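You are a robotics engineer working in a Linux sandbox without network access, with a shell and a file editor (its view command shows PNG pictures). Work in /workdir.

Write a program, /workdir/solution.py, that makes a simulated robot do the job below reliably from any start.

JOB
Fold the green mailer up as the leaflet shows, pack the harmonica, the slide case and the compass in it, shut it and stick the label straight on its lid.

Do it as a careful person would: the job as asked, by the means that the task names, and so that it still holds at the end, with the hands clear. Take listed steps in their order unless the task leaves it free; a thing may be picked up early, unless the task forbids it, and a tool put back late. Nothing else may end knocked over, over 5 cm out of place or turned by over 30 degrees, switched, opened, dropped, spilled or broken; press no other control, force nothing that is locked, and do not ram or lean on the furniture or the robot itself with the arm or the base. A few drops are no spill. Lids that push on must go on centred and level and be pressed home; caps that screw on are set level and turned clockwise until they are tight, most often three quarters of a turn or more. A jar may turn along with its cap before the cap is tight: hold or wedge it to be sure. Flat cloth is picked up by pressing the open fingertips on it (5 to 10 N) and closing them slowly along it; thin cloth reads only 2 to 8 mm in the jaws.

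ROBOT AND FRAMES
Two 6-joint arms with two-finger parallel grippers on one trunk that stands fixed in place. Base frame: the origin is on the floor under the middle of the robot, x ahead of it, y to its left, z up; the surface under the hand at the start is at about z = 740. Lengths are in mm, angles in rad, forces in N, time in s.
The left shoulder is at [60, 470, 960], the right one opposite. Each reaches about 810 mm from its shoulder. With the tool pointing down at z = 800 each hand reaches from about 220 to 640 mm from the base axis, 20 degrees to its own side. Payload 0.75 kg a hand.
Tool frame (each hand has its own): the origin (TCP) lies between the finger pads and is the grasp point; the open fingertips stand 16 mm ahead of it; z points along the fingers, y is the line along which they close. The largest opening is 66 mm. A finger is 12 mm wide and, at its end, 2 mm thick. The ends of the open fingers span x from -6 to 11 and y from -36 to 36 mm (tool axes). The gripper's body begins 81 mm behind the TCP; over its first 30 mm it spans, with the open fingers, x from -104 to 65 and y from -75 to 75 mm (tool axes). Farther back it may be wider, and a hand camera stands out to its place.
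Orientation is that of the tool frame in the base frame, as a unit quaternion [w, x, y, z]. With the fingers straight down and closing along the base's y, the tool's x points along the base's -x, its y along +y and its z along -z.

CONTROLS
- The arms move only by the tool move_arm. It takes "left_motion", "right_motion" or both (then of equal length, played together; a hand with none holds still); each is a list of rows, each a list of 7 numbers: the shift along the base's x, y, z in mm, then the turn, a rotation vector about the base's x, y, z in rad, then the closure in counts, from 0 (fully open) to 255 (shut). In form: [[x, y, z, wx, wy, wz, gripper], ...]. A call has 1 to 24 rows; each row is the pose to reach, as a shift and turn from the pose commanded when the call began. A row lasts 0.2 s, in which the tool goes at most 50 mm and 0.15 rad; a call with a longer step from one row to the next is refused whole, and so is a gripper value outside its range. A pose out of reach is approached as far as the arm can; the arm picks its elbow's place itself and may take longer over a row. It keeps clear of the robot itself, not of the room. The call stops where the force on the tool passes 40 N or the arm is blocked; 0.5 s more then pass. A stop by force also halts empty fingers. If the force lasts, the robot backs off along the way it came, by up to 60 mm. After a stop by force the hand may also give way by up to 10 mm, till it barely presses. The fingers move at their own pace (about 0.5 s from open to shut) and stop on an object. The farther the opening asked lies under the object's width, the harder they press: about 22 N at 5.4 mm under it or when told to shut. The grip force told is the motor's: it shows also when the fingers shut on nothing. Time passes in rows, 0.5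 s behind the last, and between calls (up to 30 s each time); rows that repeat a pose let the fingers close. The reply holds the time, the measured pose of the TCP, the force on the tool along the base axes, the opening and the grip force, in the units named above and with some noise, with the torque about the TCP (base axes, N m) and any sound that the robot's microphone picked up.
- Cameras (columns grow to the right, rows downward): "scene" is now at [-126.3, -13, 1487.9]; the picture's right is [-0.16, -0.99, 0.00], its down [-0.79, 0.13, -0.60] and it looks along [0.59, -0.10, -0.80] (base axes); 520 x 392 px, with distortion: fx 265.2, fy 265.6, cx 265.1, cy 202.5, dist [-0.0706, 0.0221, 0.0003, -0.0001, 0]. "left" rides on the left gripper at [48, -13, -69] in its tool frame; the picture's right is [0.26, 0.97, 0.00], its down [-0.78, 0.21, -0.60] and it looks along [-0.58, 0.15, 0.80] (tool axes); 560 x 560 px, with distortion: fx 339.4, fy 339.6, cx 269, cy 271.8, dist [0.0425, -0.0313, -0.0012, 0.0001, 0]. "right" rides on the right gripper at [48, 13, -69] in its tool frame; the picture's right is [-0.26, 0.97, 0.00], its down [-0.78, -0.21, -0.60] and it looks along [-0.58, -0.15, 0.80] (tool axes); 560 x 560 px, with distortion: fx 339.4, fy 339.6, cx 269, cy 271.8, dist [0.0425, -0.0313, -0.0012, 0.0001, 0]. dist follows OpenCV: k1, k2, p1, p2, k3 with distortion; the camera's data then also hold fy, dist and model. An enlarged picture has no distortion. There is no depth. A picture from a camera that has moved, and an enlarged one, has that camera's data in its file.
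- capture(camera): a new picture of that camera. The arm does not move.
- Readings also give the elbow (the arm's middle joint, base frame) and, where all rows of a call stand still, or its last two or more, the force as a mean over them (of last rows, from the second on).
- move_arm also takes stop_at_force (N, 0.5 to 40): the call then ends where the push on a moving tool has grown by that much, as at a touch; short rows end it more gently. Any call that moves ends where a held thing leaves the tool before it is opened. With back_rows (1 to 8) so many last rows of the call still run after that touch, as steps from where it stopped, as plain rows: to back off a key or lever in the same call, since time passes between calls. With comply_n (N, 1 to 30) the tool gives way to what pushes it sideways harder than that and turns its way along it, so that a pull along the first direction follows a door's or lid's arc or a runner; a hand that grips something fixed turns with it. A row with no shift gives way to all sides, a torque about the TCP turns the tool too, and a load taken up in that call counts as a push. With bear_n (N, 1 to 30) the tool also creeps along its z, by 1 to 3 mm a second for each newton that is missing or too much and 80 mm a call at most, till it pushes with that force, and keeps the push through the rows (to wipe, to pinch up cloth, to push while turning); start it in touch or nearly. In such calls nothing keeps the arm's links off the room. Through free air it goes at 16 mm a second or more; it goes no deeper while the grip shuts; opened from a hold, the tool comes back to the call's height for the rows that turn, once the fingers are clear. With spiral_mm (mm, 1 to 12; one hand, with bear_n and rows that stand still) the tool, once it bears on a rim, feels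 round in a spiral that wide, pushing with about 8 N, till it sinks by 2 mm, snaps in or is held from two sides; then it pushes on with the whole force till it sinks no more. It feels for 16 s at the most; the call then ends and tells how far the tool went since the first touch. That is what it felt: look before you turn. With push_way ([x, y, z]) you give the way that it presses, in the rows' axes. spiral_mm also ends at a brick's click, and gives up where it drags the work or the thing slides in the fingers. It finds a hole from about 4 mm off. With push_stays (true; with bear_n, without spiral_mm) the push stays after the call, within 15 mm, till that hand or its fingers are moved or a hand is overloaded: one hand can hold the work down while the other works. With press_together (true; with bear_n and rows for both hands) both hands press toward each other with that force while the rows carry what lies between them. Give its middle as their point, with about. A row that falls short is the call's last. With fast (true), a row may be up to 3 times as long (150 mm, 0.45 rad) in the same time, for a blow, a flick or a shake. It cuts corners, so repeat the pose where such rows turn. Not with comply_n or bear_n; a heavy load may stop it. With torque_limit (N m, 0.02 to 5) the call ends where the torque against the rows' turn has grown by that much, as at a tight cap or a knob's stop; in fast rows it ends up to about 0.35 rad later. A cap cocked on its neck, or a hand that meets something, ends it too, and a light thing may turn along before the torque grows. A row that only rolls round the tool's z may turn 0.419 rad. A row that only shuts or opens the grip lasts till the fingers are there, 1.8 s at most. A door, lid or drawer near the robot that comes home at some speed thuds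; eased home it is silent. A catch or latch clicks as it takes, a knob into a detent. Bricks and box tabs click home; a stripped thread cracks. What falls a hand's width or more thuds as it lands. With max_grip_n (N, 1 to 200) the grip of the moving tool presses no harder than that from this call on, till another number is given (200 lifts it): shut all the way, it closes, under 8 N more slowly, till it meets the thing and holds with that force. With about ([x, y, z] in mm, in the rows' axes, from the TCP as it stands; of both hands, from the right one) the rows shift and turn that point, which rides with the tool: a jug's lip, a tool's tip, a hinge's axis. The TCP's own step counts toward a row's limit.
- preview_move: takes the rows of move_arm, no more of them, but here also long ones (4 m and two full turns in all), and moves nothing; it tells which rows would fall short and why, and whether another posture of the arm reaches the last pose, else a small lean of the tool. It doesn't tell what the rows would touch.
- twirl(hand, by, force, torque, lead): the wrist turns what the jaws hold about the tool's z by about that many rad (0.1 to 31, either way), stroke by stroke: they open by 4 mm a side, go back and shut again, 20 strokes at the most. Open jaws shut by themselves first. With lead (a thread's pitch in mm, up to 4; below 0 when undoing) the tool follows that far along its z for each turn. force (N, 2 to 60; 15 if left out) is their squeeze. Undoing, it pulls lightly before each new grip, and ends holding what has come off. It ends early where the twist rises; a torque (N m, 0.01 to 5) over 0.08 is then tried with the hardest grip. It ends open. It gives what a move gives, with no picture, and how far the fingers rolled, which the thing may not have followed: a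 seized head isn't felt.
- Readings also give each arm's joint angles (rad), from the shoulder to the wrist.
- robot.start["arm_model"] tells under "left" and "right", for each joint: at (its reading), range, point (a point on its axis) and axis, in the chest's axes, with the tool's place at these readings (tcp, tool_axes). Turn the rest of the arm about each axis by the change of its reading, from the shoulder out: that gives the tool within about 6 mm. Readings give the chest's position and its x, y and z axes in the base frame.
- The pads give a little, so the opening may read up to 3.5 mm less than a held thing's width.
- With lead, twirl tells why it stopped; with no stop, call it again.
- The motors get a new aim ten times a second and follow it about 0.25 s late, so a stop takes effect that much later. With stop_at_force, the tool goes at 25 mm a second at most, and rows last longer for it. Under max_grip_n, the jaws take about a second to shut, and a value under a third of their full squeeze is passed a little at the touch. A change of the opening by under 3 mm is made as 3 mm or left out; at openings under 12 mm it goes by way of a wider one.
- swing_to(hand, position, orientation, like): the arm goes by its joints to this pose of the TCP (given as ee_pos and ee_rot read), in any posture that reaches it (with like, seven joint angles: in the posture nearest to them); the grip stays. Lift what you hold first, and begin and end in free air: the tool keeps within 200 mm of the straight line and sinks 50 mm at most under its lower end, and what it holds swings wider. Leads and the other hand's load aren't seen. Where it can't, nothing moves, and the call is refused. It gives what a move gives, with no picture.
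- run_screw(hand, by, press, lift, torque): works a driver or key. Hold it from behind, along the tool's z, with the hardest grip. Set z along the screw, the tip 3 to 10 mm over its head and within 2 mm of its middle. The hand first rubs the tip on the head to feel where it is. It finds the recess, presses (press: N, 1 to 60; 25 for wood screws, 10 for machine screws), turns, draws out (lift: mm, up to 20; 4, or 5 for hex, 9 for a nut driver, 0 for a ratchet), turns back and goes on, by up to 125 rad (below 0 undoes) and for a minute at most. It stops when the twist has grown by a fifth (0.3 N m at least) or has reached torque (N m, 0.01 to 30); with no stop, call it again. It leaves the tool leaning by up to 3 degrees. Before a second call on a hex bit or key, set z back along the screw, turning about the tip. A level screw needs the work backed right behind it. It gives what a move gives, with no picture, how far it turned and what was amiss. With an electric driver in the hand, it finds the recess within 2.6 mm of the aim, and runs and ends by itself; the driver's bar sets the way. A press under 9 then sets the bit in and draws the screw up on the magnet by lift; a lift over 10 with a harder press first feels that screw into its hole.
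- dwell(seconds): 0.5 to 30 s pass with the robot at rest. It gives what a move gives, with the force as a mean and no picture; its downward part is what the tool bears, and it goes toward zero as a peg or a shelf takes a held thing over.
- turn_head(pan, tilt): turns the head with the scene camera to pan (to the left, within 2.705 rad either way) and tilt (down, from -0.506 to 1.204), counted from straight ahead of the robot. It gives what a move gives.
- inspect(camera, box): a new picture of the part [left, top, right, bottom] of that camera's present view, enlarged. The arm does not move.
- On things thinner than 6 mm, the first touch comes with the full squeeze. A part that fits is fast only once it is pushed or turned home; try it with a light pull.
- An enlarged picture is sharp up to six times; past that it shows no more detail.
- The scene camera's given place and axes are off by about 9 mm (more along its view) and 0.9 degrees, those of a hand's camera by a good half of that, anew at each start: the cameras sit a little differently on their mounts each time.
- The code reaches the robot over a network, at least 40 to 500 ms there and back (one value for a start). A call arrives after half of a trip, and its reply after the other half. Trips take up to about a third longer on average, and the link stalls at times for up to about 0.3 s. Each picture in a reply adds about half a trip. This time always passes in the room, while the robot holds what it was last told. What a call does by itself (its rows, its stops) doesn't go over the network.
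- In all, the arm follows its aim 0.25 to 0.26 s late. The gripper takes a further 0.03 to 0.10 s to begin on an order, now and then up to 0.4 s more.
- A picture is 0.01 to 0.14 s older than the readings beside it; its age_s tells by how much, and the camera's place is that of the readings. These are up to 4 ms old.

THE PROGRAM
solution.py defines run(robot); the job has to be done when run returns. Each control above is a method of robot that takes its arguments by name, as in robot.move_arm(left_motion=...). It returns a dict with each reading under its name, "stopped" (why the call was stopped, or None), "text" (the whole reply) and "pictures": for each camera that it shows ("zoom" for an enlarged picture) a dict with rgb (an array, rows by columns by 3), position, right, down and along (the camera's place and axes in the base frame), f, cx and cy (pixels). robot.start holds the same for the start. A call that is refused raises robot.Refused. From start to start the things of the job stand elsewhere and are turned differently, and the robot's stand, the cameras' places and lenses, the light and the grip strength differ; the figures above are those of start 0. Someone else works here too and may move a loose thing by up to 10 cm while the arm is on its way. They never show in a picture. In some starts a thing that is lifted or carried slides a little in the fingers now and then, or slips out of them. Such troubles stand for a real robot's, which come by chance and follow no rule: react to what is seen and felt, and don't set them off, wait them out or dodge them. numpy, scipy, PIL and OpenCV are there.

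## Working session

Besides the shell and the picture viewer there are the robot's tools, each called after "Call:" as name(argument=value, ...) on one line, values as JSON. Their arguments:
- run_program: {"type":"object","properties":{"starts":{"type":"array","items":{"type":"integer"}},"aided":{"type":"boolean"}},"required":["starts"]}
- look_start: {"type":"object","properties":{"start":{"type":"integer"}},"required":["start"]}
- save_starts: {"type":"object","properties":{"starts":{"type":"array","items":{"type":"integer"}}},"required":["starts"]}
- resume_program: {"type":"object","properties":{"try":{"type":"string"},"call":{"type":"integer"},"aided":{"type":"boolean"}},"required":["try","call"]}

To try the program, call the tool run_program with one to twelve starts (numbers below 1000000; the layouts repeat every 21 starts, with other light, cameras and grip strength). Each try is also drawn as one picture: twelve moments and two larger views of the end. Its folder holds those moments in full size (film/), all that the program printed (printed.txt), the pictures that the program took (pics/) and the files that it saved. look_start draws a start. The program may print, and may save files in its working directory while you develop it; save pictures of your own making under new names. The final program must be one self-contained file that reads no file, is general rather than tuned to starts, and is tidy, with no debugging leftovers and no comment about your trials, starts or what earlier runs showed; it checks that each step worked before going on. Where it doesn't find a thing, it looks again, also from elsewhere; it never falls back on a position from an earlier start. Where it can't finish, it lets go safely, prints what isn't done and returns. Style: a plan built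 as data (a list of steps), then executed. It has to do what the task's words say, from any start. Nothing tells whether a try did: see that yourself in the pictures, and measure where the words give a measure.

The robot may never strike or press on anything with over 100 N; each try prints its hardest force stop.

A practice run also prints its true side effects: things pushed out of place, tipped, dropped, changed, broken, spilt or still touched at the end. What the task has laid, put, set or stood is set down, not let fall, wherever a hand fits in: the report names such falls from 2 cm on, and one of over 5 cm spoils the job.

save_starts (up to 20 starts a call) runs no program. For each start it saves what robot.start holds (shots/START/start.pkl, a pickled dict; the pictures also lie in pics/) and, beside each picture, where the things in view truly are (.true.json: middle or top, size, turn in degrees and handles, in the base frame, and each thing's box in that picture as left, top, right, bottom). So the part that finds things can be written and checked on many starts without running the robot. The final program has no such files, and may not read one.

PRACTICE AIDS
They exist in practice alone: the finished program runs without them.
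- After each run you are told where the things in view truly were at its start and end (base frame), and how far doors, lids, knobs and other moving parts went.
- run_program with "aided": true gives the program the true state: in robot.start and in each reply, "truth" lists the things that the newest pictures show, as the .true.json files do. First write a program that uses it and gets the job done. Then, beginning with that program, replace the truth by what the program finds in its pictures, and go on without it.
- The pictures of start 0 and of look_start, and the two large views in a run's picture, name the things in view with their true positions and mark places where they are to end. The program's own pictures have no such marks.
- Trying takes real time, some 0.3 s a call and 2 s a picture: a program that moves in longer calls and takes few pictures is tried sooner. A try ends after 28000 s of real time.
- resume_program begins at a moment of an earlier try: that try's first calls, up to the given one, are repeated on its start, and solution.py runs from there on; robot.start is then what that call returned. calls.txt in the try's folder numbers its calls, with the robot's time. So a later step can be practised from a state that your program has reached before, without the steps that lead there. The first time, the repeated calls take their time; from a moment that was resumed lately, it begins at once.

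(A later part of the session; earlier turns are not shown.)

Call:
run_program(starts=[1,3,7,12,15,16,17,18], aided=true)

```text
start 1: the program ran to its end; ended at 1244 s after 646 calls; force stops 0; side effects: none; picture: runs/102_start1/film.png
truly, at the start (base frame, mm): green mailer middle [341.0, -29.0, 741.0], turned -77.0 degrees; harmonica middle [454.0, -462.0, 757.0], turned -168.0 degrees; green mailer inside top [345.0, -28.0, 743.0], turned -77.0 degrees; slide case middle [447.0, -291.0, 756.0], turned -167.0 degrees; compass middle [421.0, -381.0, 756.0], turned 169.0 degrees; label middle [363.0, 381.0, 815.0], turned -98.0 degrees; green mailer back wall middle [424.0, -9.0, 741.0], turned to -0.0 degrees (shut 90.0, open 0.0); green mailer left outer wall middle [311.0, 95.0, 741.0], turned to -0.0 degrees (shut 90.0, open 0.0); green mailer left back ear middle [395.0, 107.0, 741.0], turned to 0.0 degrees (shut 90.0, open 0.0); green mailer front wall middle [258.0, -48.0, 741.0], turned to 0.0 degrees (shut 90.0, open 0.0); green mailer left wall top middle [304.0, 127.0, 741.0], turned to 0.0 degrees (shut 90.0, open 0.0); green mailer left front ear middle [231.0, 68.0, 741.0], turned to -0.0 degrees (shut 90.0, open 0.0); green mailer lid middle [506.0, 11.0, 741.0], turned to -0.0 degrees (shut 90.0, open 0.0); green mailer left inner wall middle [297.0, 158.0, 741.0], turned to 0.0 degrees (shut 90.0, open 0.0); green mailer right outer wall middle [371.0, -153.0, 741.0], turned to -0.0 degrees (shut 90.0, open 0.0); green mailer left lid wing middle [482.0, 116.0, 741.0], turned to 0.0 degrees (shut 90.0, open 0.0)
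truly, at the end (base frame, mm): green mailer middle [409.0, -131.0, 741.0], turned -83.0 degrees; harmonica middle [448.0, -130.0, 752.0], turned -82.0 degrees; green mailer inside top [413.0, -130.0, 743.0], turned -83.0 degrees; slide case middle [398.0, -99.0, 751.0], turned 98.0 degrees; compass middle [404.0, -167.0, 751.0], turned -94.0 degrees; label middle [363.0, 381.0, 815.0], turned -98.0 degrees; label feeder middle [407.0, 375.0, 777.0], turned -98.0 degrees; green mailer right lid wing middle [453.0, -212.0, 855.0], turned to 93.1 degrees (shut 90.0, open 0.0); keepsake board middle [441.0, -378.0, 744.0], turned -171.0 degrees; green mailer right wall top middle [420.0, -226.0, 799.0], turned to 91.6 degrees (shut 90.0, open 0.0); green mailer right front ear middle [389.0, -229.0, 769.0], turned to 89.5 degrees (shut 90.0, open 0.0); green mailer right outer wall middle [421.0, -229.0, 771.0], turned to 89.5 degrees (shut 90.0, open 0.0); green mailer right inner wall middle [420.0, -222.0, 771.0], turned to 87.7 degrees (shut 90.0, open 0.0); green mailer tuck flap middle [442.0, -127.0, 922.0], turned to 59.4 degrees (shut 90.0, open 0.0); green mailer right back ear middle [452.0, -222.0, 769.0], turned to 89.5 degrees (shut 90.0, open 0.0); green mailer front wall middle [353.0, -137.0, 770.0], turned to 89.5 degrees (shut 90.0, open 0.0)
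truly, parts that move: green mailer back wall turns from 90 (shut) to 0 (open) degrees: -0 at the start, -0 to 138.2 on the way, 89.7 at the end; green mailer left outer wall turns from 90 (shut) to 0 (open) degrees: -0 at the start, -0 to 90.5 on the way, 89.6 at the end; green mailer left back ear turns from 90 (shut) to 0 (open) degrees: 0 at the start, -1.2 to 155.7 on the way, 89.5 at the end; green mailer front wall turns from 90 (shut) to 0 (open) degrees: 0 at the start, 0 to 139 on the way, 89.5 at the end; green mailer left wall top turns from 90 (shut) to 0 (open) degrees: 0 at the start, 0 to 98.2 on the way, 80.5 at the end; green mailer left front ear turns from 90 (shut) to 0 (open) degrees: -0 at the start, -8.7 to 149.1 on the way, 89.5 at the end; green mailer lid turns from 90 (shut) to 0 (open) degrees: -0 at the start, -3.8 to 3 on the way, 1.4 at the end; green mailer left inner wall turns from 90 (shut) to 0 (open) degrees: 0 at the start, 0 to 106 on the way, 98.7 at the end
Trouble while trying to fold the tuck flap: the flap springs back too far
Trouble while trying to fold the tuck flap: the flap is not between the fingers
Trouble while trying to fold the tuck flap: the flap is not between the fingers
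FAILED 15 fold the tuck flap @603 412,-132,-83.4 d[ 1.3 -0.2 -0.6] F=90/89 B=90/? L=5/? T=32/59 lfe=90/? lbe=90/? lo=90/? lr=180/-1+-1 lw=97/? rfe=88/89 rbe=89/89 ro=90/89 rr=180/91+87 rw=94/93

start 3: the program ran to its end; ended at 1576 s after 759 calls; force stops 0; side effects: none; picture: runs/102_start3/film.png
truly, at the start (base frame, mm): green mailer middle [341.0, -36.0, 741.0], turned -76.0 degrees; harmonica middle [459.0, -432.0, 757.0], turned 110.0 degrees; green mailer inside top [345.0, -35.0, 743.0], turned -76.0 degrees; slide case middle [628.0, -401.0, 756.0], turned 111.0 degrees; compass middle [535.0, -388.0, 756.0], turned 87.0 degrees; label middle [419.0, 265.0, 815.0], turned -90.0 degrees; green mailer right inner wall middle [388.0, -222.0, 741.0], turned to 0.0 degrees (shut 90.0, open 0.0); green mailer right wall top middle [380.0, -191.0, 741.0], turned to 0.0 degrees (shut 90.0, open 0.0); keepsake board middle [541.0, -407.0, 744.0], turned 107.0 degrees; green mailer right outer wall middle [372.0, -160.0, 741.0], turned to -0.0 degrees (shut 90.0, open 0.0); green mailer right front ear middle [288.0, -173.0, 741.0], turned to -0.0 degrees (shut 90.0, open 0.0); green mailer front wall middle [258.0, -57.0, 741.0], turned to 0.0 degrees (shut 90.0, open 0.0); green mailer left front ear middle [230.0, 59.0, 741.0], turned to -0.0 degrees (shut 90.0, open 0.0); green mailer left outer wall middle [310.0, 87.0, 741.0], turned to -0.0 degrees (shut 90.0, open 0.0); green mailer left wall top middle [302.0, 119.0, 741.0], turned to 0.0 degrees (shut 90.0, open 0.0); green mailer right back ear middle [452.0, -132.0, 741.0], turned to 0.0 degrees (shut 90.0, open 0.0)
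truly, at the end (base frame, mm): green mailer middle [388.0, 9.0, 741.0], turned -86.0 degrees; harmonica middle [422.0, 4.0, 752.0], turned -88.0 degrees; green mailer inside top [392.0, 9.0, 743.0], turned -86.0 degrees; label middle [392.0, -8.0, 799.0], turned -86.0 degrees; label feeder middle [464.0, 265.0, 777.0], turned -90.0 degrees; keepsake board middle [541.0, -407.0, 744.0], turned 107.0 degrees; green mailer left wall top middle [381.0, 104.0, 800.0], turned to 81.0 degrees (shut 90.0, open 0.0); green mailer left front ear middle [350.0, 101.0, 769.0], turned to 89.5 degrees (shut 90.0, open 0.0); green mailer left outer wall middle [381.0, 107.0, 771.0], turned to 89.6 degrees (shut 90.0, open 0.0); green mailer left inner wall middle [382.0, 100.0, 772.0], turned to 98.2 degrees (shut 90.0, open 0.0); green mailer right wall top middle [394.0, -86.0, 799.0], turned to 93.4 degrees (shut 90.0, open 0.0); green mailer left lid wing middle [383.0, 94.0, 776.0], turned to 92.4 degrees (shut 90.0, open 0.0); green mailer left back ear middle [412.0, 105.0, 769.0], turned to 89.5 degrees (shut 90.0, open 0.0); green mailer right outer wall middle [394.0, -90.0, 771.0], turned to 89.5 degrees (shut 90.0, open 0.0); green mailer right inner wall middle [393.0, -83.0, 771.0], turned to 85.9 degrees (shut 90.0, open 0.0); green mailer right lid wing middle [394.0, -78.0, 776.0], turned to 91.8 degrees (shut 90.0, open 0.0)
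truly, parts that move: green mailer right inner wall turns from 90 (shut) to 0 (open) degrees: 0 at the start, 0 to 109.5 on the way, 85.9 at the end; green mailer right wall top turns from 90 (shut) to 0 (open) degrees: 0 at the start, 0 to 98.1 on the way, 93.4 at the end; green mailer right outer wall turns from 90 (shut) to 0 (open) degrees: -0 at the start, -0 to 90.8 on the way, 89.5 at the end; green mailer right front ear turns from 90 (shut) to 0 (open) degrees: -0 at the start, -13.5 to 147 on the way, 89.5 at the end; green mailer front wall turns from 90 (shut) to 0 (open) degrees: 0 at the start, 0 to 141.3 on the way, 89.4 at the end; green mailer left front ear turns from 90 (shut) to 0 (open) degrees: -0 at the start, -13.5 to 154.6 on the way, 89.5 at the end; green mailer left outer wall turns from 90 (shut) to 0 (open) degrees: -0 at the start, -0 to 90.5 on the way, 89.6 at the end; green mailer left wall top turns from 90 (shut) to 0 (open) degrees: 0 at the start, 0 to 98.2 on the way, 81 at the end
Trouble while trying to shut the lid: the lid does not stay shut
ok to 18 @759 395,10,-86.0 d[-0.6 -0.2 -0.4] F=90/? B=90/? L=96/? T=90/? lfe=90/89 lbe=90/89 lo=90/89 lr=180/81+98 lw=93/92 rfe=93/89 rbe=93/? ro=90/? rr=180/93+-1 rw=92/?

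start 7: the program ran to its end; ended at 869 s after 523 calls; force stops 0; side effects: ml box front is still touched; ml box right side is still touched; ml box right inner is still touched; picture: runs/102_start7/film.png
truly, at the start (base frame, mm): green mailer middle [357.0, -20.0, 741.0], turned -119.0 degrees; harmonica middle [600.0, -446.0, 757.0], turned -82.0 degrees; green mailer inside top [360.0, -22.0, 743.0], turned -119.0 degrees; slide case middle [429.0, -440.0, 756.0], turned -81.0 degrees; compass middle [517.0, -473.0, 756.0], turned -105.0 degrees; label middle [359.0, 285.0, 815.0], turned -89.0 degrees; green mailer front wall middle [282.0, 21.0, 741.0], turned to 0.0 degrees (shut 90.0, open 0.0); green mailer right front ear middle [225.0, -85.0, 741.0], turned to -0.0 degrees (shut 90.0, open 0.0); green mailer right outer wall middle [295.0, -132.0, 741.0], turned to -0.0 degrees (shut 90.0, open 0.0); green mailer right wall top middle [280.0, -160.0, 741.0], turned to 0.0 degrees (shut 90.0, open 0.0); green mailer back wall middle [432.0, -61.0, 741.0], turned to -0.0 degrees (shut 90.0, open 0.0); green mailer left front ear middle [340.0, 125.0, 741.0], turned to -0.0 degrees (shut 90.0, open 0.0); green mailer right back ear middle [373.0, -166.0, 741.0], turned to 0.0 degrees (shut 90.0, open 0.0); green mailer right inner wall middle [265.0, -188.0, 741.0], turned to 0.0 degrees (shut 90.0, open 0.0); green mailer left outer wall middle [418.0, 92.0, 741.0], turned to -0.0 degrees (shut 90.0, open 0.0); green mailer left wall top middle [434.0, 120.0, 741.0], turned to 0.0 degrees (shut 90.0, open 0.0)
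truly, at the end (base frame, mm): green mailer middle [317.0, -478.0, 928.0], turned 115.0 degrees; harmonica middle [600.0, -446.0, 757.0], turned -82.0 degrees; slide case middle [429.0, -440.0, 756.0], turned -81.0 degrees; compass middle [517.0, -473.0, 756.0], turned -105.0 degrees; label middle [359.0, 285.0, 815.0], turned -89.0 degrees; green mailer right front ear middle [291.0, -424.0, 1015.0], turned to 89.4 degrees (shut 90.0, open 0.0); green mailer right outer wall middle [265.0, -418.0, 992.0], turned to 89.3 degrees (shut 90.0, open 0.0); green mailer right inner wall middle [264.0, -440.0, 991.0], turned to 134.3 degrees (shut 90.0, open 0.0); green mailer right wall top middle [246.0, -437.0, 1010.0], turned to 8.5 degrees (shut 90.0, open 0.0); green mailer right back ear middle [240.0, -418.0, 968.0], turned to 89.4 degrees (shut 90.0, open 0.0); green mailer front wall middle [344.0, -501.0, 984.0], turned to 83.8 degrees (shut 90.0, open 0.0); green mailer right lid wing middle [162.0, -454.0, 995.0], turned to -1.0 degrees (shut 90.0, open 0.0); green mailer back wall middle [257.0, -490.0, 903.0], turned to 83.7 degrees (shut 90.0, open 0.0); green mailer lid middle [202.0, -539.0, 942.0], turned to -0.6 degrees (shut 90.0, open 0.0); green mailer left front ear middle [360.0, -576.0, 920.0], turned to 85.4 degrees (shut 90.0, open 0.0); green mailer left back ear middle [309.0, -568.0, 874.0], turned to 91.4 degrees (shut 90.0, open 0.0)
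truly, parts that move: green mailer front wall turns from 90 (shut) to 0 (open) degrees: 0 at the start, 0 to 140.8 on the way, 83.8 at the end; green mailer right front ear turns from 90 (shut) to 0 (open) degrees: -0 at the start, -12.4 to 161.8 on the way, 89.4 at the end; green mailer right outer wall turns from 90 (shut) to 0 (open) degrees: -0 at the start, -0 to 94.4 on the way, 89.3 at the end; green mailer right wall top turns from 90 (shut) to 0 (open) degrees: 0 at the start, -9 to 17.1 on the way, 8.5 at the end; green mailer back wall turns from 90 (shut) to 0 (open) degrees: -0 at the start, -0 to 137.8 on the way, 83.7 at the end; green mailer left front ear turns from 90 (shut) to 0 (open) degrees: -0 at the start, -12.4 to 154 on the way, 85.4 at the end; green mailer right back ear turns from 90 (shut) to 0 (open) degrees: 0 at the start, -5 to 150.3 on the way, 89.4 at the end; green mailer right inner wall turns from 90 (shut) to 0 (open) degrees: 0 at the start, 0 to 136.8 on the way, 134.3 at the end
Trouble while trying to lock the right side wall: the inner wall does not go down
Trouble while trying to lock the right side wall: the inner wall does not go down
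Trouble while trying to lock the right side wall: the inner wall does not go down
Trouble while letting go: the mailer is not to be made out
FAILED 7 lock the right side wall @343 419,-18,-95.4 d[ 0.8 -2.2  0.7] F=88/88 B=87/88 lfe=92/83 lbe=92/93 rfe=89/? rbe=91/? ro=51/? rr=73/-1+-1

start 12: the program ran to its end; ended at 1228 s after 722 calls; force stops 0; side effects: none; picture: runs/102_start12/film.png
truly, at the start (base frame, mm): green mailer middle [340.0, 34.0, 741.0], turned -130.0 degrees; harmonica middle [370.0, -379.0, 757.0], turned 87.0 degrees; green mailer inside top [343.0, 31.0, 743.0], turned -130.0 degrees; slide case middle [537.0, -418.0, 756.0], turned 88.0 degrees; compass middle [457.0, -368.0, 756.0], turned 64.0 degrees; label middle [355.0, 336.0, 815.0], turned -85.0 degrees; green mailer back wall middle [406.0, -21.0, 741.0], turned to -0.0 degrees (shut 90.0, open 0.0); green mailer front wall middle [274.0, 89.0, 741.0], turned to 0.0 degrees (shut 90.0, open 0.0); green mailer right outer wall middle [258.0, -64.0, 741.0], turned to -0.0 degrees (shut 90.0, open 0.0); green mailer left outer wall middle [422.0, 132.0, 741.0], turned to -0.0 degrees (shut 90.0, open 0.0); green mailer right back ear middle [328.0, -112.0, 741.0], turned to 0.0 degrees (shut 90.0, open 0.0); green mailer left back ear middle [481.0, 72.0, 741.0], turned to 0.0 degrees (shut 90.0, open 0.0); green mailer right front ear middle [198.0, -4.0, 741.0], turned to -0.0 degrees (shut 90.0, open 0.0); green mailer lid middle [470.0, -75.0, 741.0], turned to -0.0 degrees (shut 90.0, open 0.0); green mailer left front ear middle [352.0, 180.0, 741.0], turned to -0.0 degrees (shut 90.0, open 0.0); green mailer right wall top middle [237.0, -89.0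, 741.0], turned to 0.0 degrees (shut 90.0, open 0.0)
truly, at the end (base frame, mm): green mailer middle [395.0, 5.0, 741.0], turned -87.0 degrees; label middle [400.0, -11.0, 799.0], turned -87.0 degrees; label feeder middle [399.0, 340.0, 777.0], turned -85.0 degrees; keepsake board middle [455.0, -388.0, 744.0], turned 84.0 degrees; green mailer left wall top middle [391.0, 100.0, 800.0], turned to 80.1 degrees (shut 90.0, open 0.0); green mailer right wall top middle [399.0, -90.0, 799.0], turned to 93.7 degrees (shut 90.0, open 0.0); green mailer left front ear middle [359.0, 98.0, 769.0], turned to 89.5 degrees (shut 90.0, open 0.0); green mailer right front ear middle [368.0, -92.0, 769.0], turned to 89.5 degrees (shut 90.0, open 0.0); green mailer left outer wall middle [390.0, 103.0, 771.0], turned to 89.6 degrees (shut 90.0, open 0.0); green mailer right outer wall middle [400.0, -94.0, 771.0], turned to 89.5 degrees (shut 90.0, open 0.0); green mailer left inner wall middle [391.0, 96.0, 772.0], turned to 99.1 degrees (shut 90.0, open 0.0); green mailer left lid wing middle [392.0, 90.0, 776.0], turned to 95.8 degrees (shut 90.0, open 0.0); green mailer right inner wall middle [399.0, -86.0, 771.0], turned to 85.6 degrees (shut 90.0, open 0.0); green mailer right lid wing middle [400.0, -81.0, 776.0], turned to 93.2 degrees (shut 90.0, open 0.0); green mailer left back ear middle [422.0, 101.0, 769.0], turned to 89.5 degrees (shut 90.0, open 0.0)
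truly, parts that move: green mailer back wall turns from 90 (shut) to 0 (open) degrees: -0 at the start, -0 to 138.1 on the way, 91 at the end; green mailer front wall turns from 90 (shut) to 0 (open) degrees: 0 at the start, 0 to 141.2 on the way, 89.4 at the end; green mailer right outer wall turns from 90 (shut) to 0 (open) degrees: -0 at the start, -0 to 91.9 on the way, 89.5 at the end; green mailer left outer wall turns from 90 (shut) to 0 (open) degrees: -0 at the start, -0 to 90.5 on the way, 89.6 at the end; green mailer right back ear turns from 90 (shut) to 0 (open) degrees: 0 at the start, -4.2 to 148.8 on the way, 89.5 at the end; green mailer left back ear turns from 90 (shut) to 0 (open) degrees: 0 at the start, -1.2 to 153.7 on the way, 89.5 at the end; green mailer right front ear turns from 90 (shut) to 0 (open) degrees: -0 at the start, -13.3 to 148.1 on the way, 89.5 at the end; green mailer lid turns from 90 (shut) to 0 (open) degrees: -0 at the start, -3.9 to 91.5 on the way, 91.4 at the end
ok to 18 @722 397,1,-87.8 d[-0.2 -0.8 -0.2] F=90/? B=90/? L=99/? T=90/? lfe=90/89 lbe=90/? lo=90/89 lr=180/80+99 lw=95/95 rfe=91/89 rbe=89/? ro=90/89 rr=180/93+-1 rw=94/?

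start 15: the program ran to its end; ended at 704 s after 405 calls; force stops 0; side effects: none; picture: runs/102_start15/film.png
truly, at the start (base frame, mm): green mailer middle [278.0, 59.0, 741.0], turned -77.0 degrees; harmonica middle [364.0, -354.0, 757.0], turned 82.0 degrees; green mailer inside top [282.0, 60.0, 743.0], turned -77.0 degrees; slide case middle [527.0, -406.0, 756.0], turned 83.0 degrees; compass middle [452.0, -351.0, 756.0], turned 59.0 degrees; label middle [365.0, 407.0, 815.0], turned -98.0 degrees; keepsake board middle [448.0, -370.0, 744.0], turned 79.0 degrees; green mailer back wall middle [362.0, 78.0, 741.0], turned to -0.0 degrees (shut 90.0, open 0.0); green mailer front wall middle [195.0, 40.0, 741.0], turned to 0.0 degrees (shut 90.0, open 0.0); green mailer right outer wall middle [306.0, -65.0, 741.0], turned to -0.0 degrees (shut 90.0, open 0.0); green mailer right back ear middle [387.0, -39.0, 741.0], turned to 0.0 degrees (shut 90.0, open 0.0); green mailer right front ear middle [222.0, -76.0, 741.0], turned to -0.0 degrees (shut 90.0, open 0.0); green mailer right wall top middle [313.0, -97.0, 741.0], turned to 0.0 degrees (shut 90.0, open 0.0); green mailer left outer wall middle [250.0, 183.0, 741.0], turned to -0.0 degrees (shut 90.0, open 0.0); green mailer right inner wall middle [320.0, -128.0, 741.0], turned to 0.0 degrees (shut 90.0, open 0.0); green mailer left back ear middle [334.0, 194.0, 741.0], turned to 0.0 degrees (shut 90.0, open 0.0)
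truly, at the end (base frame, mm): green mailer middle [393.0, 66.0, 741.0], turned -87.0 degrees; harmonica middle [364.0, -354.0, 757.0], turned 82.0 degrees; green mailer inside top [397.0, 67.0, 743.0], turned -87.0 degrees; slide case middle [527.0, -406.0, 756.0], turned 83.0 degrees; compass middle [452.0, -351.0, 756.0], turned 59.0 degrees; label middle [365.0, 407.0, 815.0], turned -98.0 degrees; label feeder middle [410.0, 401.0, 777.0], turned -98.0 degrees; keepsake board middle [448.0, -370.0, 744.0], turned 79.0 degrees; green mailer left inner wall middle [383.0, 258.0, 742.0], turned to -0.0 degrees (shut 90.0, open 0.0); green mailer left lid wing middle [463.0, 178.0, 854.0], turned to -1.4 degrees (shut 90.0, open 0.0); green mailer left wall top middle [384.0, 226.0, 742.0], turned to 0.1 degrees (shut 90.0, open 0.0); green mailer left front ear middle [352.0, 165.0, 771.0], turned to 75.8 degrees (shut 90.0, open 0.0); green mailer left outer wall middle [386.0, 194.0, 742.0], turned to 0.1 degrees (shut 90.0, open 0.0); green mailer left back ear middle [425.0, 170.0, 773.0], turned to 74.3 degrees (shut 90.0, open 0.0); green mailer tuck flap middle [481.0, 71.0, 932.0], turned to -0.0 degrees (shut 90.0, open 0.0); green mailer right inner wall middle [400.0, -68.0, 822.0], turned to 11.7 degrees (shut 90.0, open 0.0)
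truly, parts that move: green mailer back wall turns from 90 (shut) to 0 (open) degrees: -0 at the start, -0.1 to 138.2 on the way, 80.7 at the end; green mailer front wall turns from 90 (shut) to 0 (open) degrees: 0 at the start, 0 to 140.8 on the way, 84.2 at the end; green mailer right outer wall turns from 90 (shut) to 0 (open) degrees: -0 at the start, -0 to 92.7 on the way, 52.4 at the end; green mailer right back ear turns from 90 (shut) to 0 (open) degrees: 0 at the start, -5.6 to 149.8 on the way, 89.5 at the end; green mailer right front ear turns from 90 (shut) to 0 (open) degrees: -0 at the start, -12.6 to 147.4 on the way, 87.9 at the end; green mailer right wall top turns from 90 (shut) to 0 (open) degrees: 0 at the start, 0 to 60.6 on the way, 28.9 at the end; green mailer left outer wall turns from 90 (shut) to 0 (open) degrees: -0 at the start, -0 to 0.1 on the way, 0.1 at the end; green mailer right inner wall turns from 90 (shut) to 0 (open) degrees: 0 at the start, 0 to 26.7 on the way, 11.7 at the end
Trouble while trying to lock the right side wall: the side wall's tabs did not take
Trouble while trying to lock the right side wall: the front and back walls do not stand upright
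Trouble while trying to lock the right side wall: the front and back walls do not stand upright
FAILED 7 lock the right side wall @287 396,67,-87.2 d[ 1.   0.  -0.1] F=84/? B=79/? lfe=104/75 lbe=98/74 rfe=88/? rbe=91/? ro=51/? rr=43/-1+11

start 16: the program ran to its end; ended at 1472 s after 720 calls; force stops 0; side effects: none; picture: runs/102_start16/film.png
truly, at the start (base frame, mm): green mailer middle [346.0, -84.0, 741.0], turned -55.0 degrees; harmonica middle [626.0, -477.0, 757.0], turned -138.0 degrees; green mailer inside top [350.0, -82.0, 743.0], turned -55.0 degrees; slide case middle [534.0, -333.0, 756.0], turned -137.0 degrees; compass middle [557.0, -424.0, 756.0], turned -161.0 degrees; label middle [403.0, 354.0, 815.0], turned -85.0 degrees; green mailer left outer wall middle [274.0, 21.0, 741.0], turned to -0.0 degrees (shut 90.0, open 0.0); green mailer left wall top middle [256.0, 48.0, 741.0], turned to 0.0 degrees (shut 90.0, open 0.0); green mailer left back ear middle [348.0, 62.0, 741.0], turned to 0.0 degrees (shut 90.0, open 0.0); green mailer left inner wall middle [238.0, 74.0, 741.0], turned to 0.0 degrees (shut 90.0, open 0.0); green mailer left front ear middle [209.0, -33.0, 741.0], turned to -0.0 degrees (shut 90.0, open 0.0); green mailer back wall middle [417.0, -35.0, 741.0], turned to -0.0 degrees (shut 90.0, open 0.0); green mailer front wall middle [276.0, -132.0, 741.0], turned to 0.0 degrees (shut 90.0, open 0.0); green mailer left lid wing middle [425.0, 102.0, 741.0], turned to 0.0 degrees (shut 90.0, open 0.0); green mailer lid middle [486.0, 12.0, 741.0], turned to -0.0 degrees (shut 90.0, open 0.0); keepsake board middle [572.0, -411.0, 744.0], turned -141.0 degrees
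truly, at the end (base frame, mm): green mailer middle [398.0, 9.0, 741.0], turned -86.0 degrees; green mailer inside top [402.0, 9.0, 743.0], turned -86.0 degrees; label middle [400.0, -9.0, 799.0], turned -86.0 degrees; label feeder middle [447.0, 358.0, 777.0], turned -85.0 degrees; keepsake board middle [571.0, -410.0, 744.0], turned -141.0 degrees; green mailer left wall top middle [392.0, 104.0, 800.0], turned to 80.9 degrees (shut 90.0, open 0.0); green mailer left front ear middle [360.0, 102.0, 769.0], turned to 89.5 degrees (shut 90.0, open 0.0); green mailer left outer wall middle [391.0, 107.0, 771.0], turned to 89.6 degrees (shut 90.0, open 0.0); green mailer left inner wall middle [392.0, 100.0, 772.0], turned to 98.3 degrees (shut 90.0, open 0.0); green mailer left lid wing middle [393.0, 95.0, 776.0], turned to 93.5 degrees (shut 90.0, open 0.0); green mailer right wall top middle [404.0, -86.0, 799.0], turned to 93.7 degrees (shut 90.0, open 0.0); green mailer left back ear middle [423.0, 106.0, 769.0], turned to 89.5 degrees (shut 90.0, open 0.0); green mailer right front ear middle [373.0, -88.0, 769.0], turned to 89.5 degrees (shut 90.0, open 0.0); green mailer right outer wall middle [405.0, -89.0, 771.0], turned to 89.5 degrees (shut 90.0, open 0.0); green mailer right inner wall middle [404.0, -82.0, 771.0], turned to 85.6 degrees (shut 90.0, open 0.0); green mailer right lid wing middle [404.0, -76.0, 776.0], turned to 93.9 degrees (shut 90.0, open 0.0)
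truly, parts that move: green mailer left outer wall turns from 90 (shut) to 0 (open) degrees: -0 at the start, -0 to 90.5 on the way, 89.6 at the end; green mailer left wall top turns from 90 (shut) to 0 (open) degrees: 0 at the start, -0.1 to 99.4 on the way, 80.9 at the end; green mailer left back ear turns from 90 (shut) to 0 (open) degrees: 0 at the start, -1.2 to 149.6 on the way, 89.5 at the end; green mailer left inner wall turns from 90 (shut) to 0 (open) degrees: 0 at the start, -0.1 to 107.1 on the way, 98.3 at the end; green mailer left front ear turns from 90 (shut) to 0 (open) degrees: -0 at the start, -14.8 to 152.2 on the way, 89.5 at the end; green mailer back wall turns from 90 (shut) to 0 (open) degrees: -0 at the start, -0 to 138.4 on the way, 90.9 at the end; green mailer front wall turns from 90 (shut) to 0 (open) degrees: 0 at the start, 0 to 141.9 on the way, 89.4 at the end; green mailer left lid wing turns from 90 (shut) to 0 (open) degrees: 0 at the start, 0 to 156.7 on the way, 93.5 at the end
ok to 18 @720 397,12,-85.6 d[-0.7  0.5 -0.3] F=90/? B=90/? L=99/? T=90/? lfe=90/89 lbe=90/89 lo=90/89 lr=180/80+98 lw=95/93 rfe=90/89 rbe=89/? ro=90/? rr=180/93+-1 rw=95/?

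start 17: the program ran to its end; ended at 1236 s after 699 calls; force stops 1, the hardest at 40 N; side effects: none; picture: runs/102_start17/film.png
truly, at the start (base frame, mm): green mailer middle [295.0, -22.0, 741.0], turned -115.0 degrees; harmonica middle [305.0, -449.0, 757.0], turned 168.0 degrees; green mailer inside top [299.0, -24.0, 743.0], turned -115.0 degrees; slide case middle [368.0, -289.0, 756.0], turned 169.0 degrees; compass middle [307.0, -361.0, 756.0], turned 145.0 degrees; label middle [348.0, 353.0, 815.0], turned -55.0 degrees; green mailer back wall middle [373.0, -59.0, 741.0], turned to -0.0 degrees (shut 90.0, open 0.0); green mailer left back ear middle [422.0, 50.0, 741.0], turned to 0.0 degrees (shut 90.0, open 0.0); green mailer left outer wall middle [350.0, 93.0, 741.0], turned to -0.0 degrees (shut 90.0, open 0.0); green mailer left wall top middle [363.0, 122.0, 741.0], turned to 0.0 degrees (shut 90.0, open 0.0); keepsake board middle [327.0, -366.0, 744.0], turned 165.0 degrees; green mailer front wall middle [218.0, 14.0, 741.0], turned to 0.0 degrees (shut 90.0, open 0.0); green mailer lid middle [448.0, -95.0, 741.0], turned to -0.0 degrees (shut 90.0, open 0.0); green mailer left lid wing middle [495.0, 3.0, 741.0], turned to 0.0 degrees (shut 90.0, open 0.0); green mailer left front ear middle [270.0, 122.0, 741.0], turned to -0.0 degrees (shut 90.0, open 0.0); green mailer left inner wall middle [377.0, 151.0, 741.0], turned to 0.0 degrees (shut 90.0, open 0.0)
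truly, at the end (base frame, mm): green mailer middle [394.0, 28.0, 741.0], turned -83.0 degrees; green mailer inside top [398.0, 29.0, 743.0], turned -83.0 degrees; slide case middle [373.0, 62.0, 751.0], turned -84.0 degrees; label middle [396.0, 12.0, 799.0], turned -83.0 degrees; label feeder middle [385.0, 379.0, 777.0], turned -55.0 degrees; keepsake board middle [327.0, -366.0, 744.0], turned 165.0 degrees; green mailer left wall top middle [384.0, 123.0, 800.0], turned to 80.7 degrees (shut 90.0, open 0.0); green mailer left front ear middle [352.0, 119.0, 769.0], turned to 89.5 degrees (shut 90.0, open 0.0); green mailer left outer wall middle [383.0, 126.0, 771.0], turned to 89.6 degrees (shut 90.0, open 0.0); green mailer left inner wall middle [384.0, 119.0, 772.0], turned to 98.5 degrees (shut 90.0, open 0.0); green mailer left lid wing middle [385.0, 113.0, 776.0], turned to 93.7 degrees (shut 90.0, open 0.0); green mailer left back ear middle [415.0, 126.0, 769.0], turned to 89.5 degrees (shut 90.0, open 0.0); green mailer right wall top middle [405.0, -66.0, 799.0], turned to 93.9 degrees (shut 90.0, open 0.0); green mailer right front ear middle [374.0, -70.0, 769.0], turned to 89.5 degrees (shut 90.0, open 0.0); green mailer right outer wall middle [406.0, -70.0, 771.0], turned to 89.5 degrees (shut 90.0, open 0.0)
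truly, parts that move: green mailer back wall turns from 90 (shut) to 0 (open) degrees: -0 at the start, -0.1 to 138.2 on the way, 91 at the end; green mailer left back ear turns from 90 (shut) to 0 (open) degrees: 0 at the start, -1.2 to 151.5 on the way, 89.5 at the end; green mailer left outer wall turns from 90 (shut) to 0 (open) degrees: -0 at the start, -0 to 90.5 on the way, 89.6 at the end; green mailer left wall top turns from 90 (shut) to 0 (open) degrees: 0 at the start, -0.2 to 99.4 on the way, 80.7 at the end; green mailer front wall turns from 90 (shut) to 0 (open) degrees: 0 at the start, 0 to 141.3 on the way, 89.4 at the end; green mailer lid turns from 90 (shut) to 0 (open) degrees: -0 at the start, -3.6 to 91.5 on the way, 91.4 at the end; green mailer left lid wing turns from 90 (shut) to 0 (open) degrees: 0 at the start, -0.3 to 157.2 on the way, 93.7 at the end; green mailer left front ear turns from 90 (shut) to 0 (open) degrees: -0 at the start, -13.4 to 150.1 on the way, 89.5 at the end
94 square_blank:1324>make_room:1269>slide_mailer:1244 stopped in row 8 (right hand): the force on the tool passed its limit at 40 N (the readings are from after the stop)
Trouble while trying to square the blank: stopped in row 8 (right hand): the force on the tool passed its limit at 40 N (the readings are from after the stop); the commanded pose is now the measured one
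Trouble while trying to shut the lid: the lid does not stay shut
ok to 18 @699 399,22,-84.1 d[ 1.9 -0.7 -0.5] F=90/? B=90/? L=99/? T=90/? lfe=90/89 lbe=90/89 lo=90/89 lr=180/80+98 lw=95/93 rfe=92/89 rbe=91/? ro=90/? rr=180/93+-1 rw=95/?

start 18: the program ran to its end; ended at 1466 s after 819 calls; force stops 0; side effects: none; picture: runs/102_start18/film.png
truly, at the start (base frame, mm): green mailer middle [341.0, 34.0, 741.0], turned -56.0 degrees; harmonica middle [383.0, -520.0, 757.0], turned 172.0 degrees; green mailer inside top [344.0, 36.0, 743.0], turned -56.0 degrees; slide case middle [436.0, -357.0, 756.0], turned 173.0 degrees; compass middle [380.0, -432.0, 756.0], turned 149.0 degrees; label middle [363.0, 324.0, 815.0], turned -82.0 degrees; keepsake board middle [400.0, -436.0, 744.0], turned 169.0 degrees; green mailer back wall middle [412.0, 82.0, 741.0], turned to -0.0 degrees (shut 90.0, open 0.0); green mailer front wall middle [270.0, -14.0, 741.0], turned to 0.0 degrees (shut 90.0, open 0.0); green mailer right outer wall middle [412.0, -72.0, 741.0], turned to -0.0 degrees (shut 90.0, open 0.0); green mailer right back ear middle [478.0, -18.0, 741.0], turned to 0.0 degrees (shut 90.0, open 0.0); green mailer right front ear middle [338.0, -113.0, 741.0], turned to -0.0 degrees (shut 90.0, open 0.0); green mailer left outer wall middle [269.0, 139.0, 741.0], turned to -0.0 degrees (shut 90.0, open 0.0); green mailer right wall top middle [430.0, -98.0, 741.0], turned to 0.0 degrees (shut 90.0, open 0.0); green mailer left back ear middle [343.0, 180.0, 741.0], turned to 0.0 degrees (shut 90.0, open 0.0); green mailer lid middle [481.0, 129.0, 741.0], turned to -0.0 degrees (shut 90.0, open 0.0)
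truly, at the end (base frame, mm): green mailer middle [401.0, 4.0, 741.0], turned -88.0 degrees; green mailer inside top [405.0, 5.0, 743.0], turned -88.0 degrees; label middle [404.0, -11.0, 799.0], turned -87.0 degrees; label feeder middle [408.0, 330.0, 777.0], turned -82.0 degrees; keepsake board middle [400.0, -436.0, 744.0], turned 169.0 degrees; green mailer left wall top middle [397.0, 99.0, 800.0], turned to 80.2 degrees (shut 90.0, open 0.0); green mailer left front ear middle [366.0, 98.0, 769.0], turned to 89.5 degrees (shut 90.0, open 0.0); green mailer left outer wall middle [397.0, 103.0, 771.0], turned to 89.6 degrees (shut 90.0, open 0.0); green mailer left inner wall middle [398.0, 96.0, 772.0], turned to 99.0 degrees (shut 90.0, open 0.0); green mailer right wall top middle [405.0, -91.0, 799.0], turned to 93.0 degrees (shut 90.0, open 0.0); green mailer left lid wing middle [398.0, 89.0, 776.0], turned to 95.3 degrees (shut 90.0, open 0.0); green mailer left back ear middle [429.0, 101.0, 769.0], turned to 89.5 degrees (shut 90.0, open 0.0); green mailer right front ear middle [374.0, -92.0, 769.0], turned to 89.5 degrees (shut 90.0, open 0.0); green mailer right outer wall middle [406.0, -94.0, 771.0], turned to 89.5 degrees (shut 90.0, open 0.0); green mailer right inner wall middle [405.0, -87.0, 771.0], turned to 86.2 degrees (shut 90.0, open 0.0); green mailer right lid wing middle [406.0, -82.0, 776.0], turned to 91.9 degrees (shut 90.0, open 0.0)
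truly, parts that move: green mailer back wall turns from 90 (shut) to 0 (open) degrees: -0 at the start, -0 to 138.2 on the way, 90.9 at the end; green mailer front wall turns from 90 (shut) to 0 (open) degrees: 0 at the start, 0 to 140.5 on the way, 89.4 at the end; green mailer right outer wall turns from 90 (shut) to 0 (open) degrees: -0 at the start, -0 to 94.3 on the way, 89.5 at the end; green mailer right back ear turns from 90 (shut) to 0 (open) degrees: 0 at the start, -6.6 to 148.7 on the way, 89.5 at the end; green mailer right front ear turns from 90 (shut) to 0 (open) degrees: -0 at the start, -11.8 to 164.4 on the way, 89.5 at the end; green mailer left outer wall turns from 90 (shut) to 0 (open) degrees: -0 at the start, -0 to 90.5 on the way, 89.6 at the end; green mailer right wall top turns from 90 (shut) to 0 (open) degrees: 0 at the start, 0 to 98.1 on the way, 93 at the end; green mailer left back ear turns from 90 (shut) to 0 (open) degrees: 0 at the start, -1.2 to 154.9 on the way, 89.5 at the end
Trouble while trying to square the blank: the mailer does not slide to a free place
Trouble while trying to lock the right side wall: the inner wall does not go down
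ok to 18 @819 406,10,-86.7 d[0.9 0.9 0.3] F=90/? B=90/? L=99/? T=90/? lfe=90/89 lbe=90/89 lo=90/89 lr=180/80+99 lw=96/95 rfe=94/89 rbe=91/? ro=90/? rr=180/93+-1 rw=93/?
```

```bash
cd /workdir && for r in runs/102_start*; do echo $r; awk '/SNAP 7/{f=1} /SNAP 8/{exit} f' $r/trace.txt | grep -E "PEEK (home|on|up|50|level|32|shut|stood|borne)|click" | sed -e 's/PEEK//; s/lfe=[0-9]* //; s/lbe=[0-9]* //; s/lock_side.*heard/heard/' | cut -c1-110; done
```

```text
runs/102_start1
319  home B=90 F=86 x=376 y=29 yaw=-90
322  on ears B=88 F=86 x=376 y=29 yaw=-90
327  up ro=90 ri=24 rt=13 rfe=90 rbe=90 x=374 y=30 yaw=-90
329  50 ro=90 ri=32 rt=39 rfe=90 rbe=90 x=374 y=30 yaw=-90
331  level ro=85 ri=31 rt=86 rfe=89 rbe=90 x=374 y=30 yaw=-90
333  32 F=87 ro=88 ri=54 rt=98 rfe=89 rbe=89 x=374 y=32 yaw=-90
336  shut ro=89 ri=108 rt=71 rfe=89 rbe=89 x=372 y=31 yaw=-90
341 684 heard: click, click
runs/102_start12
337  home B=91 F=91 x=384 y=-7 yaw=-89
340  on ears B=87 F=89 x=384 y=-7 yaw=-89
346  up ro=90 rbe=90 rfe=90 rt=13 ri=24 x=383 y=-7 yaw=-90
348  50 ro=90 rbe=90 rfe=90 rt=46 ri=27 x=383 y=-6 yaw=-90
350  level ro=89 rbe=89 rfe=89 rt=98 ri=24 x=383 y=-6 yaw=-90
352  32 F=90 ro=88 rbe=89 rfe=89 rt=98 ri=53 x=383 y=-5 yaw=-90
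355  shut ro=89 rbe=89 rfe=89 rt=72 ri=101 x=382 y=-6 yaw=-90
360 644 heard: click, click
runs/102_start15
307  home B=90 F=88 x=393 y=10 yaw=-88
310  on ears B=87 F=88 x=393 y=10 yaw=-88
316  up B=81 F=84 ro=81 rbe=89 rfe=88 rt=2 ri=12 x=392 y=38 yaw=-91
318  50 B=81 F=84 ro=89 rbe=89 rfe=89 rt=2 ri=11 x=392 y=38 yaw=-91
320  level B=81 F=84 ro=87 rbe=89 rfe=89 ri=11 x=392 y=38 yaw=-91
322  32 B=79 F=83 ro=92 rbe=104 rfe=119 rt=13 ri=22 x=394 y=52 yaw=-89
325  shut B=79 F=83 ro=91 rbe=94 rfe=97 rt=10 ri=22 x=394 y=52 yaw=-90
367  home B=89 F=90 x=396 y=59 yaw=-89
396  home B=89 F=91 x=393 y=62 yaw=-88
runs/102_start16
340  home B=91 F=92 x=377 yaw=-90
345  on ears B=86 F=88 x=377 yaw=-90
351  up rfe=90 ri=24 rt=12 ro=90 rbe=90 x=377 yaw=-90
353  50 rfe=90 ri=28 rt=46 ro=90 rbe=90 x=376 yaw=-91
355  level rfe=89 ri=27 rt=92 ro=87 rbe=90 x=376 yaw=-91
357  32 rfe=89 ri=55 rt=98 ro=88 rbe=89 x=376 y=2 yaw=-90
360  shut rfe=89 ri=108 rt=71 ro=89 rbe=89 x=374 y=3 yaw=-90
365 774 heard: click, click
runs/102_start17
307  home B=89 F=91 x=381 y=20 yaw=-88
310  on ears B=87 F=90 x=381 y=20 yaw=-88
316  up rbe=90 ri=29 rt=13 ro=90 rfe=90 x=381 y=20 yaw=-88
318  50 rbe=90 ri=31 rt=49 ro=90 rfe=90 x=381 y=21 yaw=-88
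320  level rbe=90 ri=28 rt=94 ro=88 rfe=89 x=381 y=21 yaw=-88
322  32 F=90 rbe=89 ri=56 rt=98 ro=88 rfe=89 x=381 y=25 yaw=-88
325  shut rbe=89 ri=109 rt=70 ro=89 rfe=89 x=378 y=24 yaw=-88
330 610 heard: click, click
runs/102_start18
378  home B=90 F=90 x=403 yaw=-90
381  on ears B=87 F=88 x=403 yaw=-90
387  up B=80 F=86 ro=80 rbe=88 rfe=88 rt=2 ri=15 x=405 y=26 yaw=-92
389  50 B=80 F=86 ro=89 rbe=89 rfe=89 rt=2 ri=14 x=405 y=26 yaw=-92
391  level B=80 F=85 ro=87 rbe=88 rfe=89 ri=13 x=406 y=27 yaw=-92
393  32 B=79 F=84 ro=94 rbe=122 rfe=164 rt=17 ri=14 x=411 y=33 yaw=-90
437  home B=91 F=88 x=421 y=28 yaw=-93
440  on ears B=87 F=87 x=421 y=28 yaw=-93
445  up ro=90 rbe=90 rfe=92 rt=15 ri=25 x=421 y=28 yaw=-94
447  50 ro=90 rbe=90 rfe=92 rt=49 ri=29 x=420 y=29 yaw=-94
449  level ro=87 rbe=89 rfe=91 rt=92 ri=33 x=420 y=29 yaw=-94
451  32 ro=88 rbe=89 rfe=89 rt=98 ri=57 x=420 y=31 yaw=-93
454  shut ro=89 rbe=89 rfe=89 rt=73 ri=106 x=420 y=30 yaw=-93
457 837 heard: click, click
runs/102_start3
361  home F=92 B=90 x=357 y=-62 yaw=-90
366  on ears F=87 B=87 x=357 y=-62 yaw=-90
372  up ri=22 rt=15 ro=90 rfe=90 rbe=90 x=356 y=-60 yaw=-90
374  50 ri=26 rt=44 ro=90 rfe=90 rbe=90 x=356 y=-60 yaw=-90
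376  level ri=24 rt=91 ro=86 rfe=89 rbe=89 x=356 y=-60 yaw=-90
378  32 ri=53 rt=98 ro=88 rfe=89 rbe=89 x=355 y=-59 yaw=-90
384  shut ri=109 rt=69 ro=89 rfe=89 rbe=89 x=354 y=-59 yaw=-90
387 828 heard: click, click
runs/102_start7
362  home F=89 B=90 x=394 y=-57 yaw=-90
365  on ears F=88 B=88 x=394 y=-57 yaw=-90
371  up F=86 rfe=89 ro=82 rt=2 B=81 rbe=89 ri=14 x=394 y=-30 yaw=-92
373  50 F=86 rfe=90 ro=90 rt=2 B=80 rbe=90 ri=13 x=395 y=-30 yaw=-91
375  level F=86 rfe=89 ro=89 B=80 rbe=89 ri=13 x=395 y=-29 yaw=-91
377  32 F=84 rfe=161 ro=94 rt=17 B=79 rbe=120 ri=14 x=401 y=-23 yaw=-89
421  home F=89 B=90 x=404 y=-11 yaw=-96
424  on ears F=88 B=88 x=404 y=-11 yaw=-96
429  up rfe=92 ro=64 rt=14 rbe=89 ri=72 x=404 y=-11 yaw=-95
431  50 rfe=92 ro=68 rt=14 rbe=89 ri=91 x=404 y=-11 yaw=-95
433  level rfe=102 ro=67 rt=14 rbe=100 ri=104 x=404 y=-11 yaw=-95
435  32 rfe=93 ro=77 rt=-7 rbe=123 ri=123 x=412 y=2 yaw=-94
478  home F=90 B=90 x=415 y=-15 yaw=-96
481  on ears F=88 B=88 x=415 y=-15 yaw=-96
485  stood rfe=92 ro=82 rbe=89 ri=71 x=416 y=-12 yaw=-95
487  borne rfe=88 ro=83 rt=3 rbe=88 ri=123 x=416 y=-12 yaw=-95
498  up rfe=89 ro=55 rt=5 rbe=89 ri=108 x=421 yaw=-95
500  50 rfe=89 ro=65 rt=5 rbe=100 ri=110 x=421 yaw=-95
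502  level rfe=89 ro=71 rt=4 rbe=89 ri=107 x=421 yaw=-95
504  32 rfe=100 ro=91 rt=-3 rbe=122 ri=120 rw=-3 x=421 y=-2 yaw=-95
```

```bash
cd /workdir && for r in 102_start15 102_start18 102_start7 102_start17; do echo $r; grep "END 6" runs/$r/trace.txt | cut -c1-200; awk '/PEEK home/{f=1} f{print; n++} /PEEK 50/{exit}' runs/$r/trace.txt | grep -v "inspect" | cut -c1-170; done; ls runs/102_start15/pics | sed -n 1,200p | tr '\n' ' ' | cut -c1-1500
```

```text
102_start15
287 END 6 raise the right side wall True 398,10,-88.4 d[ 1.1 -1.2 -0.3] F=76/? B=67/? lfe=88/88 lbe=93/? rfe=88/? rbe=91/? ro=50/51 rr=15/1+11
307 PEEK home B=90 F=88 lbe=100 lfe=86 x=393 y=10 yaw=-88
308 578 lock_side:1634>stand_walls:1564  |l [-72   2  61] e[ 0.8 -1.8  1.5] f[-2 -3  9] w60/0 
309 LOOK 397,10,-88.1 d[ 1.8 -0.8 -0. ] F=88/88 B=86/87 lfe=88/87 lbe=93/101 rfe=88/? rbe=91/? ro=50/? rr=15/-1+-1 
310 PEEK on ears B=87 F=88 lbe=101 lfe=87 x=393 y=10 yaw=-88
315 588 lock_side:1643  |r [113  -6  74] e[-6.9 -5.1 -0.4] f[ 6 -5  1] w66/0 
316 PEEK up B=81 F=84 ro=81 rbe=89 rfe=88 rt=2 ri=12 lbe=92 lfe=88 x=392 y=38 yaw=-91
317 590 lock_side:1644  |r [105  -5  58] e[-1.  -4.8 -4.6] f[ 5 -4  3] w66/0 
318 PEEK 50 B=81 F=84 ro=89 rbe=89 rfe=89 rt=2 ri=11 lbe=92 lfe=88 x=392 y=38 yaw=-91
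102_start18
359 END 6 raise the right side wall True 409,5,-89.7 d[0.6 0.2 0.4] F=75/? B=66/? lfe=92/91 lbe=94/? rfe=87/86 rbe=90/? ro=50/? rr=18/1+14
378 PEEK home B=90 F=90 lbe=96 lfe=85 x=403 yaw=-90
379 724 lock_side:1634>stand_walls:1564  |l [-73   2  59] e[ 0.  -1.9  0.1] f[-3 -3  9] w60/0 
380 LOOK 408,4,-89.5 d[ 1.   0.5 -0.5] F=89/88 B=86/87 lfe=92/87 lbe=94/96 rfe=87/? rbe=90/? ro=50/? rr=18/-1+-1 
381 PEEK on ears B=87 F=88 lbe=96 lfe=86 x=403 yaw=-90
386 734 lock_side:1643  |r [113  -6  74] e[-6.8 -5.1 -0.3] f[ 6 -6  2] w66/0 
387 PEEK up B=80 F=86 ro=80 rbe=88 rfe=88 rt=2 lbe=92 ri=15 lfe=87 x=405 y=26 yaw=-92
388 736 lock_side:1644  |r [105  -6  57] e[-1.1 -5.1 -5.2] f[ 5 -5  3] w66/0 
389 PEEK 50 B=80 F=86 ro=89 rbe=89 rfe=89 rt=2 lbe=92 ri=14 lfe=87 x=405 y=26 yaw=-92
102_start7
343 END 6 raise the right side wall True 399,-58,-89.5 d[-0.1 -1.2  0.5] F=73/? B=67/? lfe=92/? lbe=92/? rfe=89/88 rbe=91/89 ro=51/52 rr=17/1+13
362 PEEK home F=89 B=90 lfe=85 lbe=93 x=394 y=-57 yaw=-90
363 646 lock_side:1634>stand_walls:1564  |l [-73   2  60] e[-0.2 -1.9  1.1] f[-2 -2  8] w60/0 
364 LOOK 398,-59,-90.1 d[ 0.5 -0.7 -0. ] F=88/88 B=87/88 lfe=92/86 lbe=92/94 rfe=89/? rbe=91/? ro=51/? rr=17/-1+-1 
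365 PEEK on ears F=88 B=88 lfe=86 lbe=94 x=394 y=-57 yaw=-90
370 656 lock_side:1643  |r [112  -3  75] e[-8.  -2.3  0. ] f[ 4 -4  0] w66/0 
371 PEEK up F=86 rfe=89 ro=82 rt=2 B=81 lfe=86 rbe=89 ri=14 lbe=92 x=394 y=-30 yaw=-92
372 658 lock_side:1644  |r [104  -4  58] e[-2.2 -3.1 -4.2] f[ 4 -3  2] w66/0 
373 PEEK 50 F=86 rfe=90 ro=90 rt=2 B=80 lfe=86 rbe=90 ri=13 lbe=91 x=395 y=-30 yaw=-91
102_start17
287 END 6 raise the right side wall True 386,13,-88.8 d[ 0.9 -1.5 -0.2] F=75/? B=66/? lfe=89/89 lbe=92/? rfe=89/? rbe=92/? ro=51/52 rr=19/1+15
307 PEEK home B=89 lbe=96 F=91 lfe=84 x=381 y=20 yaw=-88
308 584 lock_side:1634>stand_walls:1564  |l [-73   1  58] e[-0.4 -2.7 -0.9] f[-1 -1  7] w59/0 
309 LOOK 386,13,-88.5 d[ 2.7 -1.2  0.1] F=90/90 B=86/87 lfe=89/85 lbe=92/96 rfe=89/? rbe=92/? ro=51/? rr=19/-1+-1 
310 PEEK on ears B=87 lbe=96 F=90 lfe=85 x=381 y=20 yaw=-88
315 594 lock_side:1643  |r [117  -3  73] e[-2.7 -2.4 -1.3] f[ 9 -3  1] w65/0 
316 PEEK up lbe=97 lfe=86 rbe=90 ri=29 rt=13 ro=90 rfe=90 x=381 y=20 yaw=-88
317 595 lock_side:1644  |r [107  -3  59] e[ 0.1 -2.4 -2.9] f[ 6 -4  5] w66/0 
318 PEEK 50 lbe=98 lfe=87 rbe=90 ri=31 rt=49 ro=90 rfe=90 x=381 y=21 yaw=-88
000_left.json 000_left.png 000_right.json 000_right.png 000_scene.json 000_scene.png 008_scene.json 008_scene.png 009_zoom.json 009_zoom.png 010_scene.json 010_scene.png 011_zoom.json 011_zoom.png 012_zoom.json 012_zoom.png 013_zoom.json 013_zoom.png 014_zoom.json 014_zoom.png 016_left.json 016_left.png 021_left.json 021_left.png 024_left.json 024_left.png 029_left.json 029_left.png 033_left.json 033_left.png 041_left.json 041_left.png 045_left.json 045_left.png 052_right.json 052_right.png 057_right.json 057_right.png 059_right.json 059_right.png 064_right.json 064_right.png 070_right.json 070_right.png 075_zoom.json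 075_zoom.png 076_zoom.json 076_zoom.png 077_zoom.json 077_zoom.png 078_scene.json 078_scene.png 079_zoom.json 079_zoom.png 080_zoom.json 080_zoom.png 081_zoom.json 081_zoom.png 082_zoom.json 082_zoom.png 083_zoom.json 083_zoom.png 084_zoom.json 084_zoom.png 089_zoom.json 089_zoom.png 093_zoom.json 093_zoom.png 102_zoom.json 102_zoom.png 103_zoom.json 103_zoom.png 107_zoom.json 107_zoom.png 110_zoom.json 110_zoom.png 124_zoom.json 124_zoom.png 129_zoom.json 129_zoom.png 132_zoom.json 132_zoom.png 153_zoom.json 153_zoom.png 154_zoom.json 154_zoom.png 159_zoom.json 159_zoom.png 162_zoom.json 162_zoom.png 174_zoom.json 174_zoom.png 182_zoom.json 182_zoom.png 187_zoom.json 187_zoom.png 194_zoom.json 194_zoom.png 203_zoom.json 203_zoom.png 204_zoom.json 204_zoom.png 212_zoom.json 212_zoom.png 215_zoom.json 215_zoom.png 225_zoom.json 225_zoom.png 229_zoom.json 229_zoom
```

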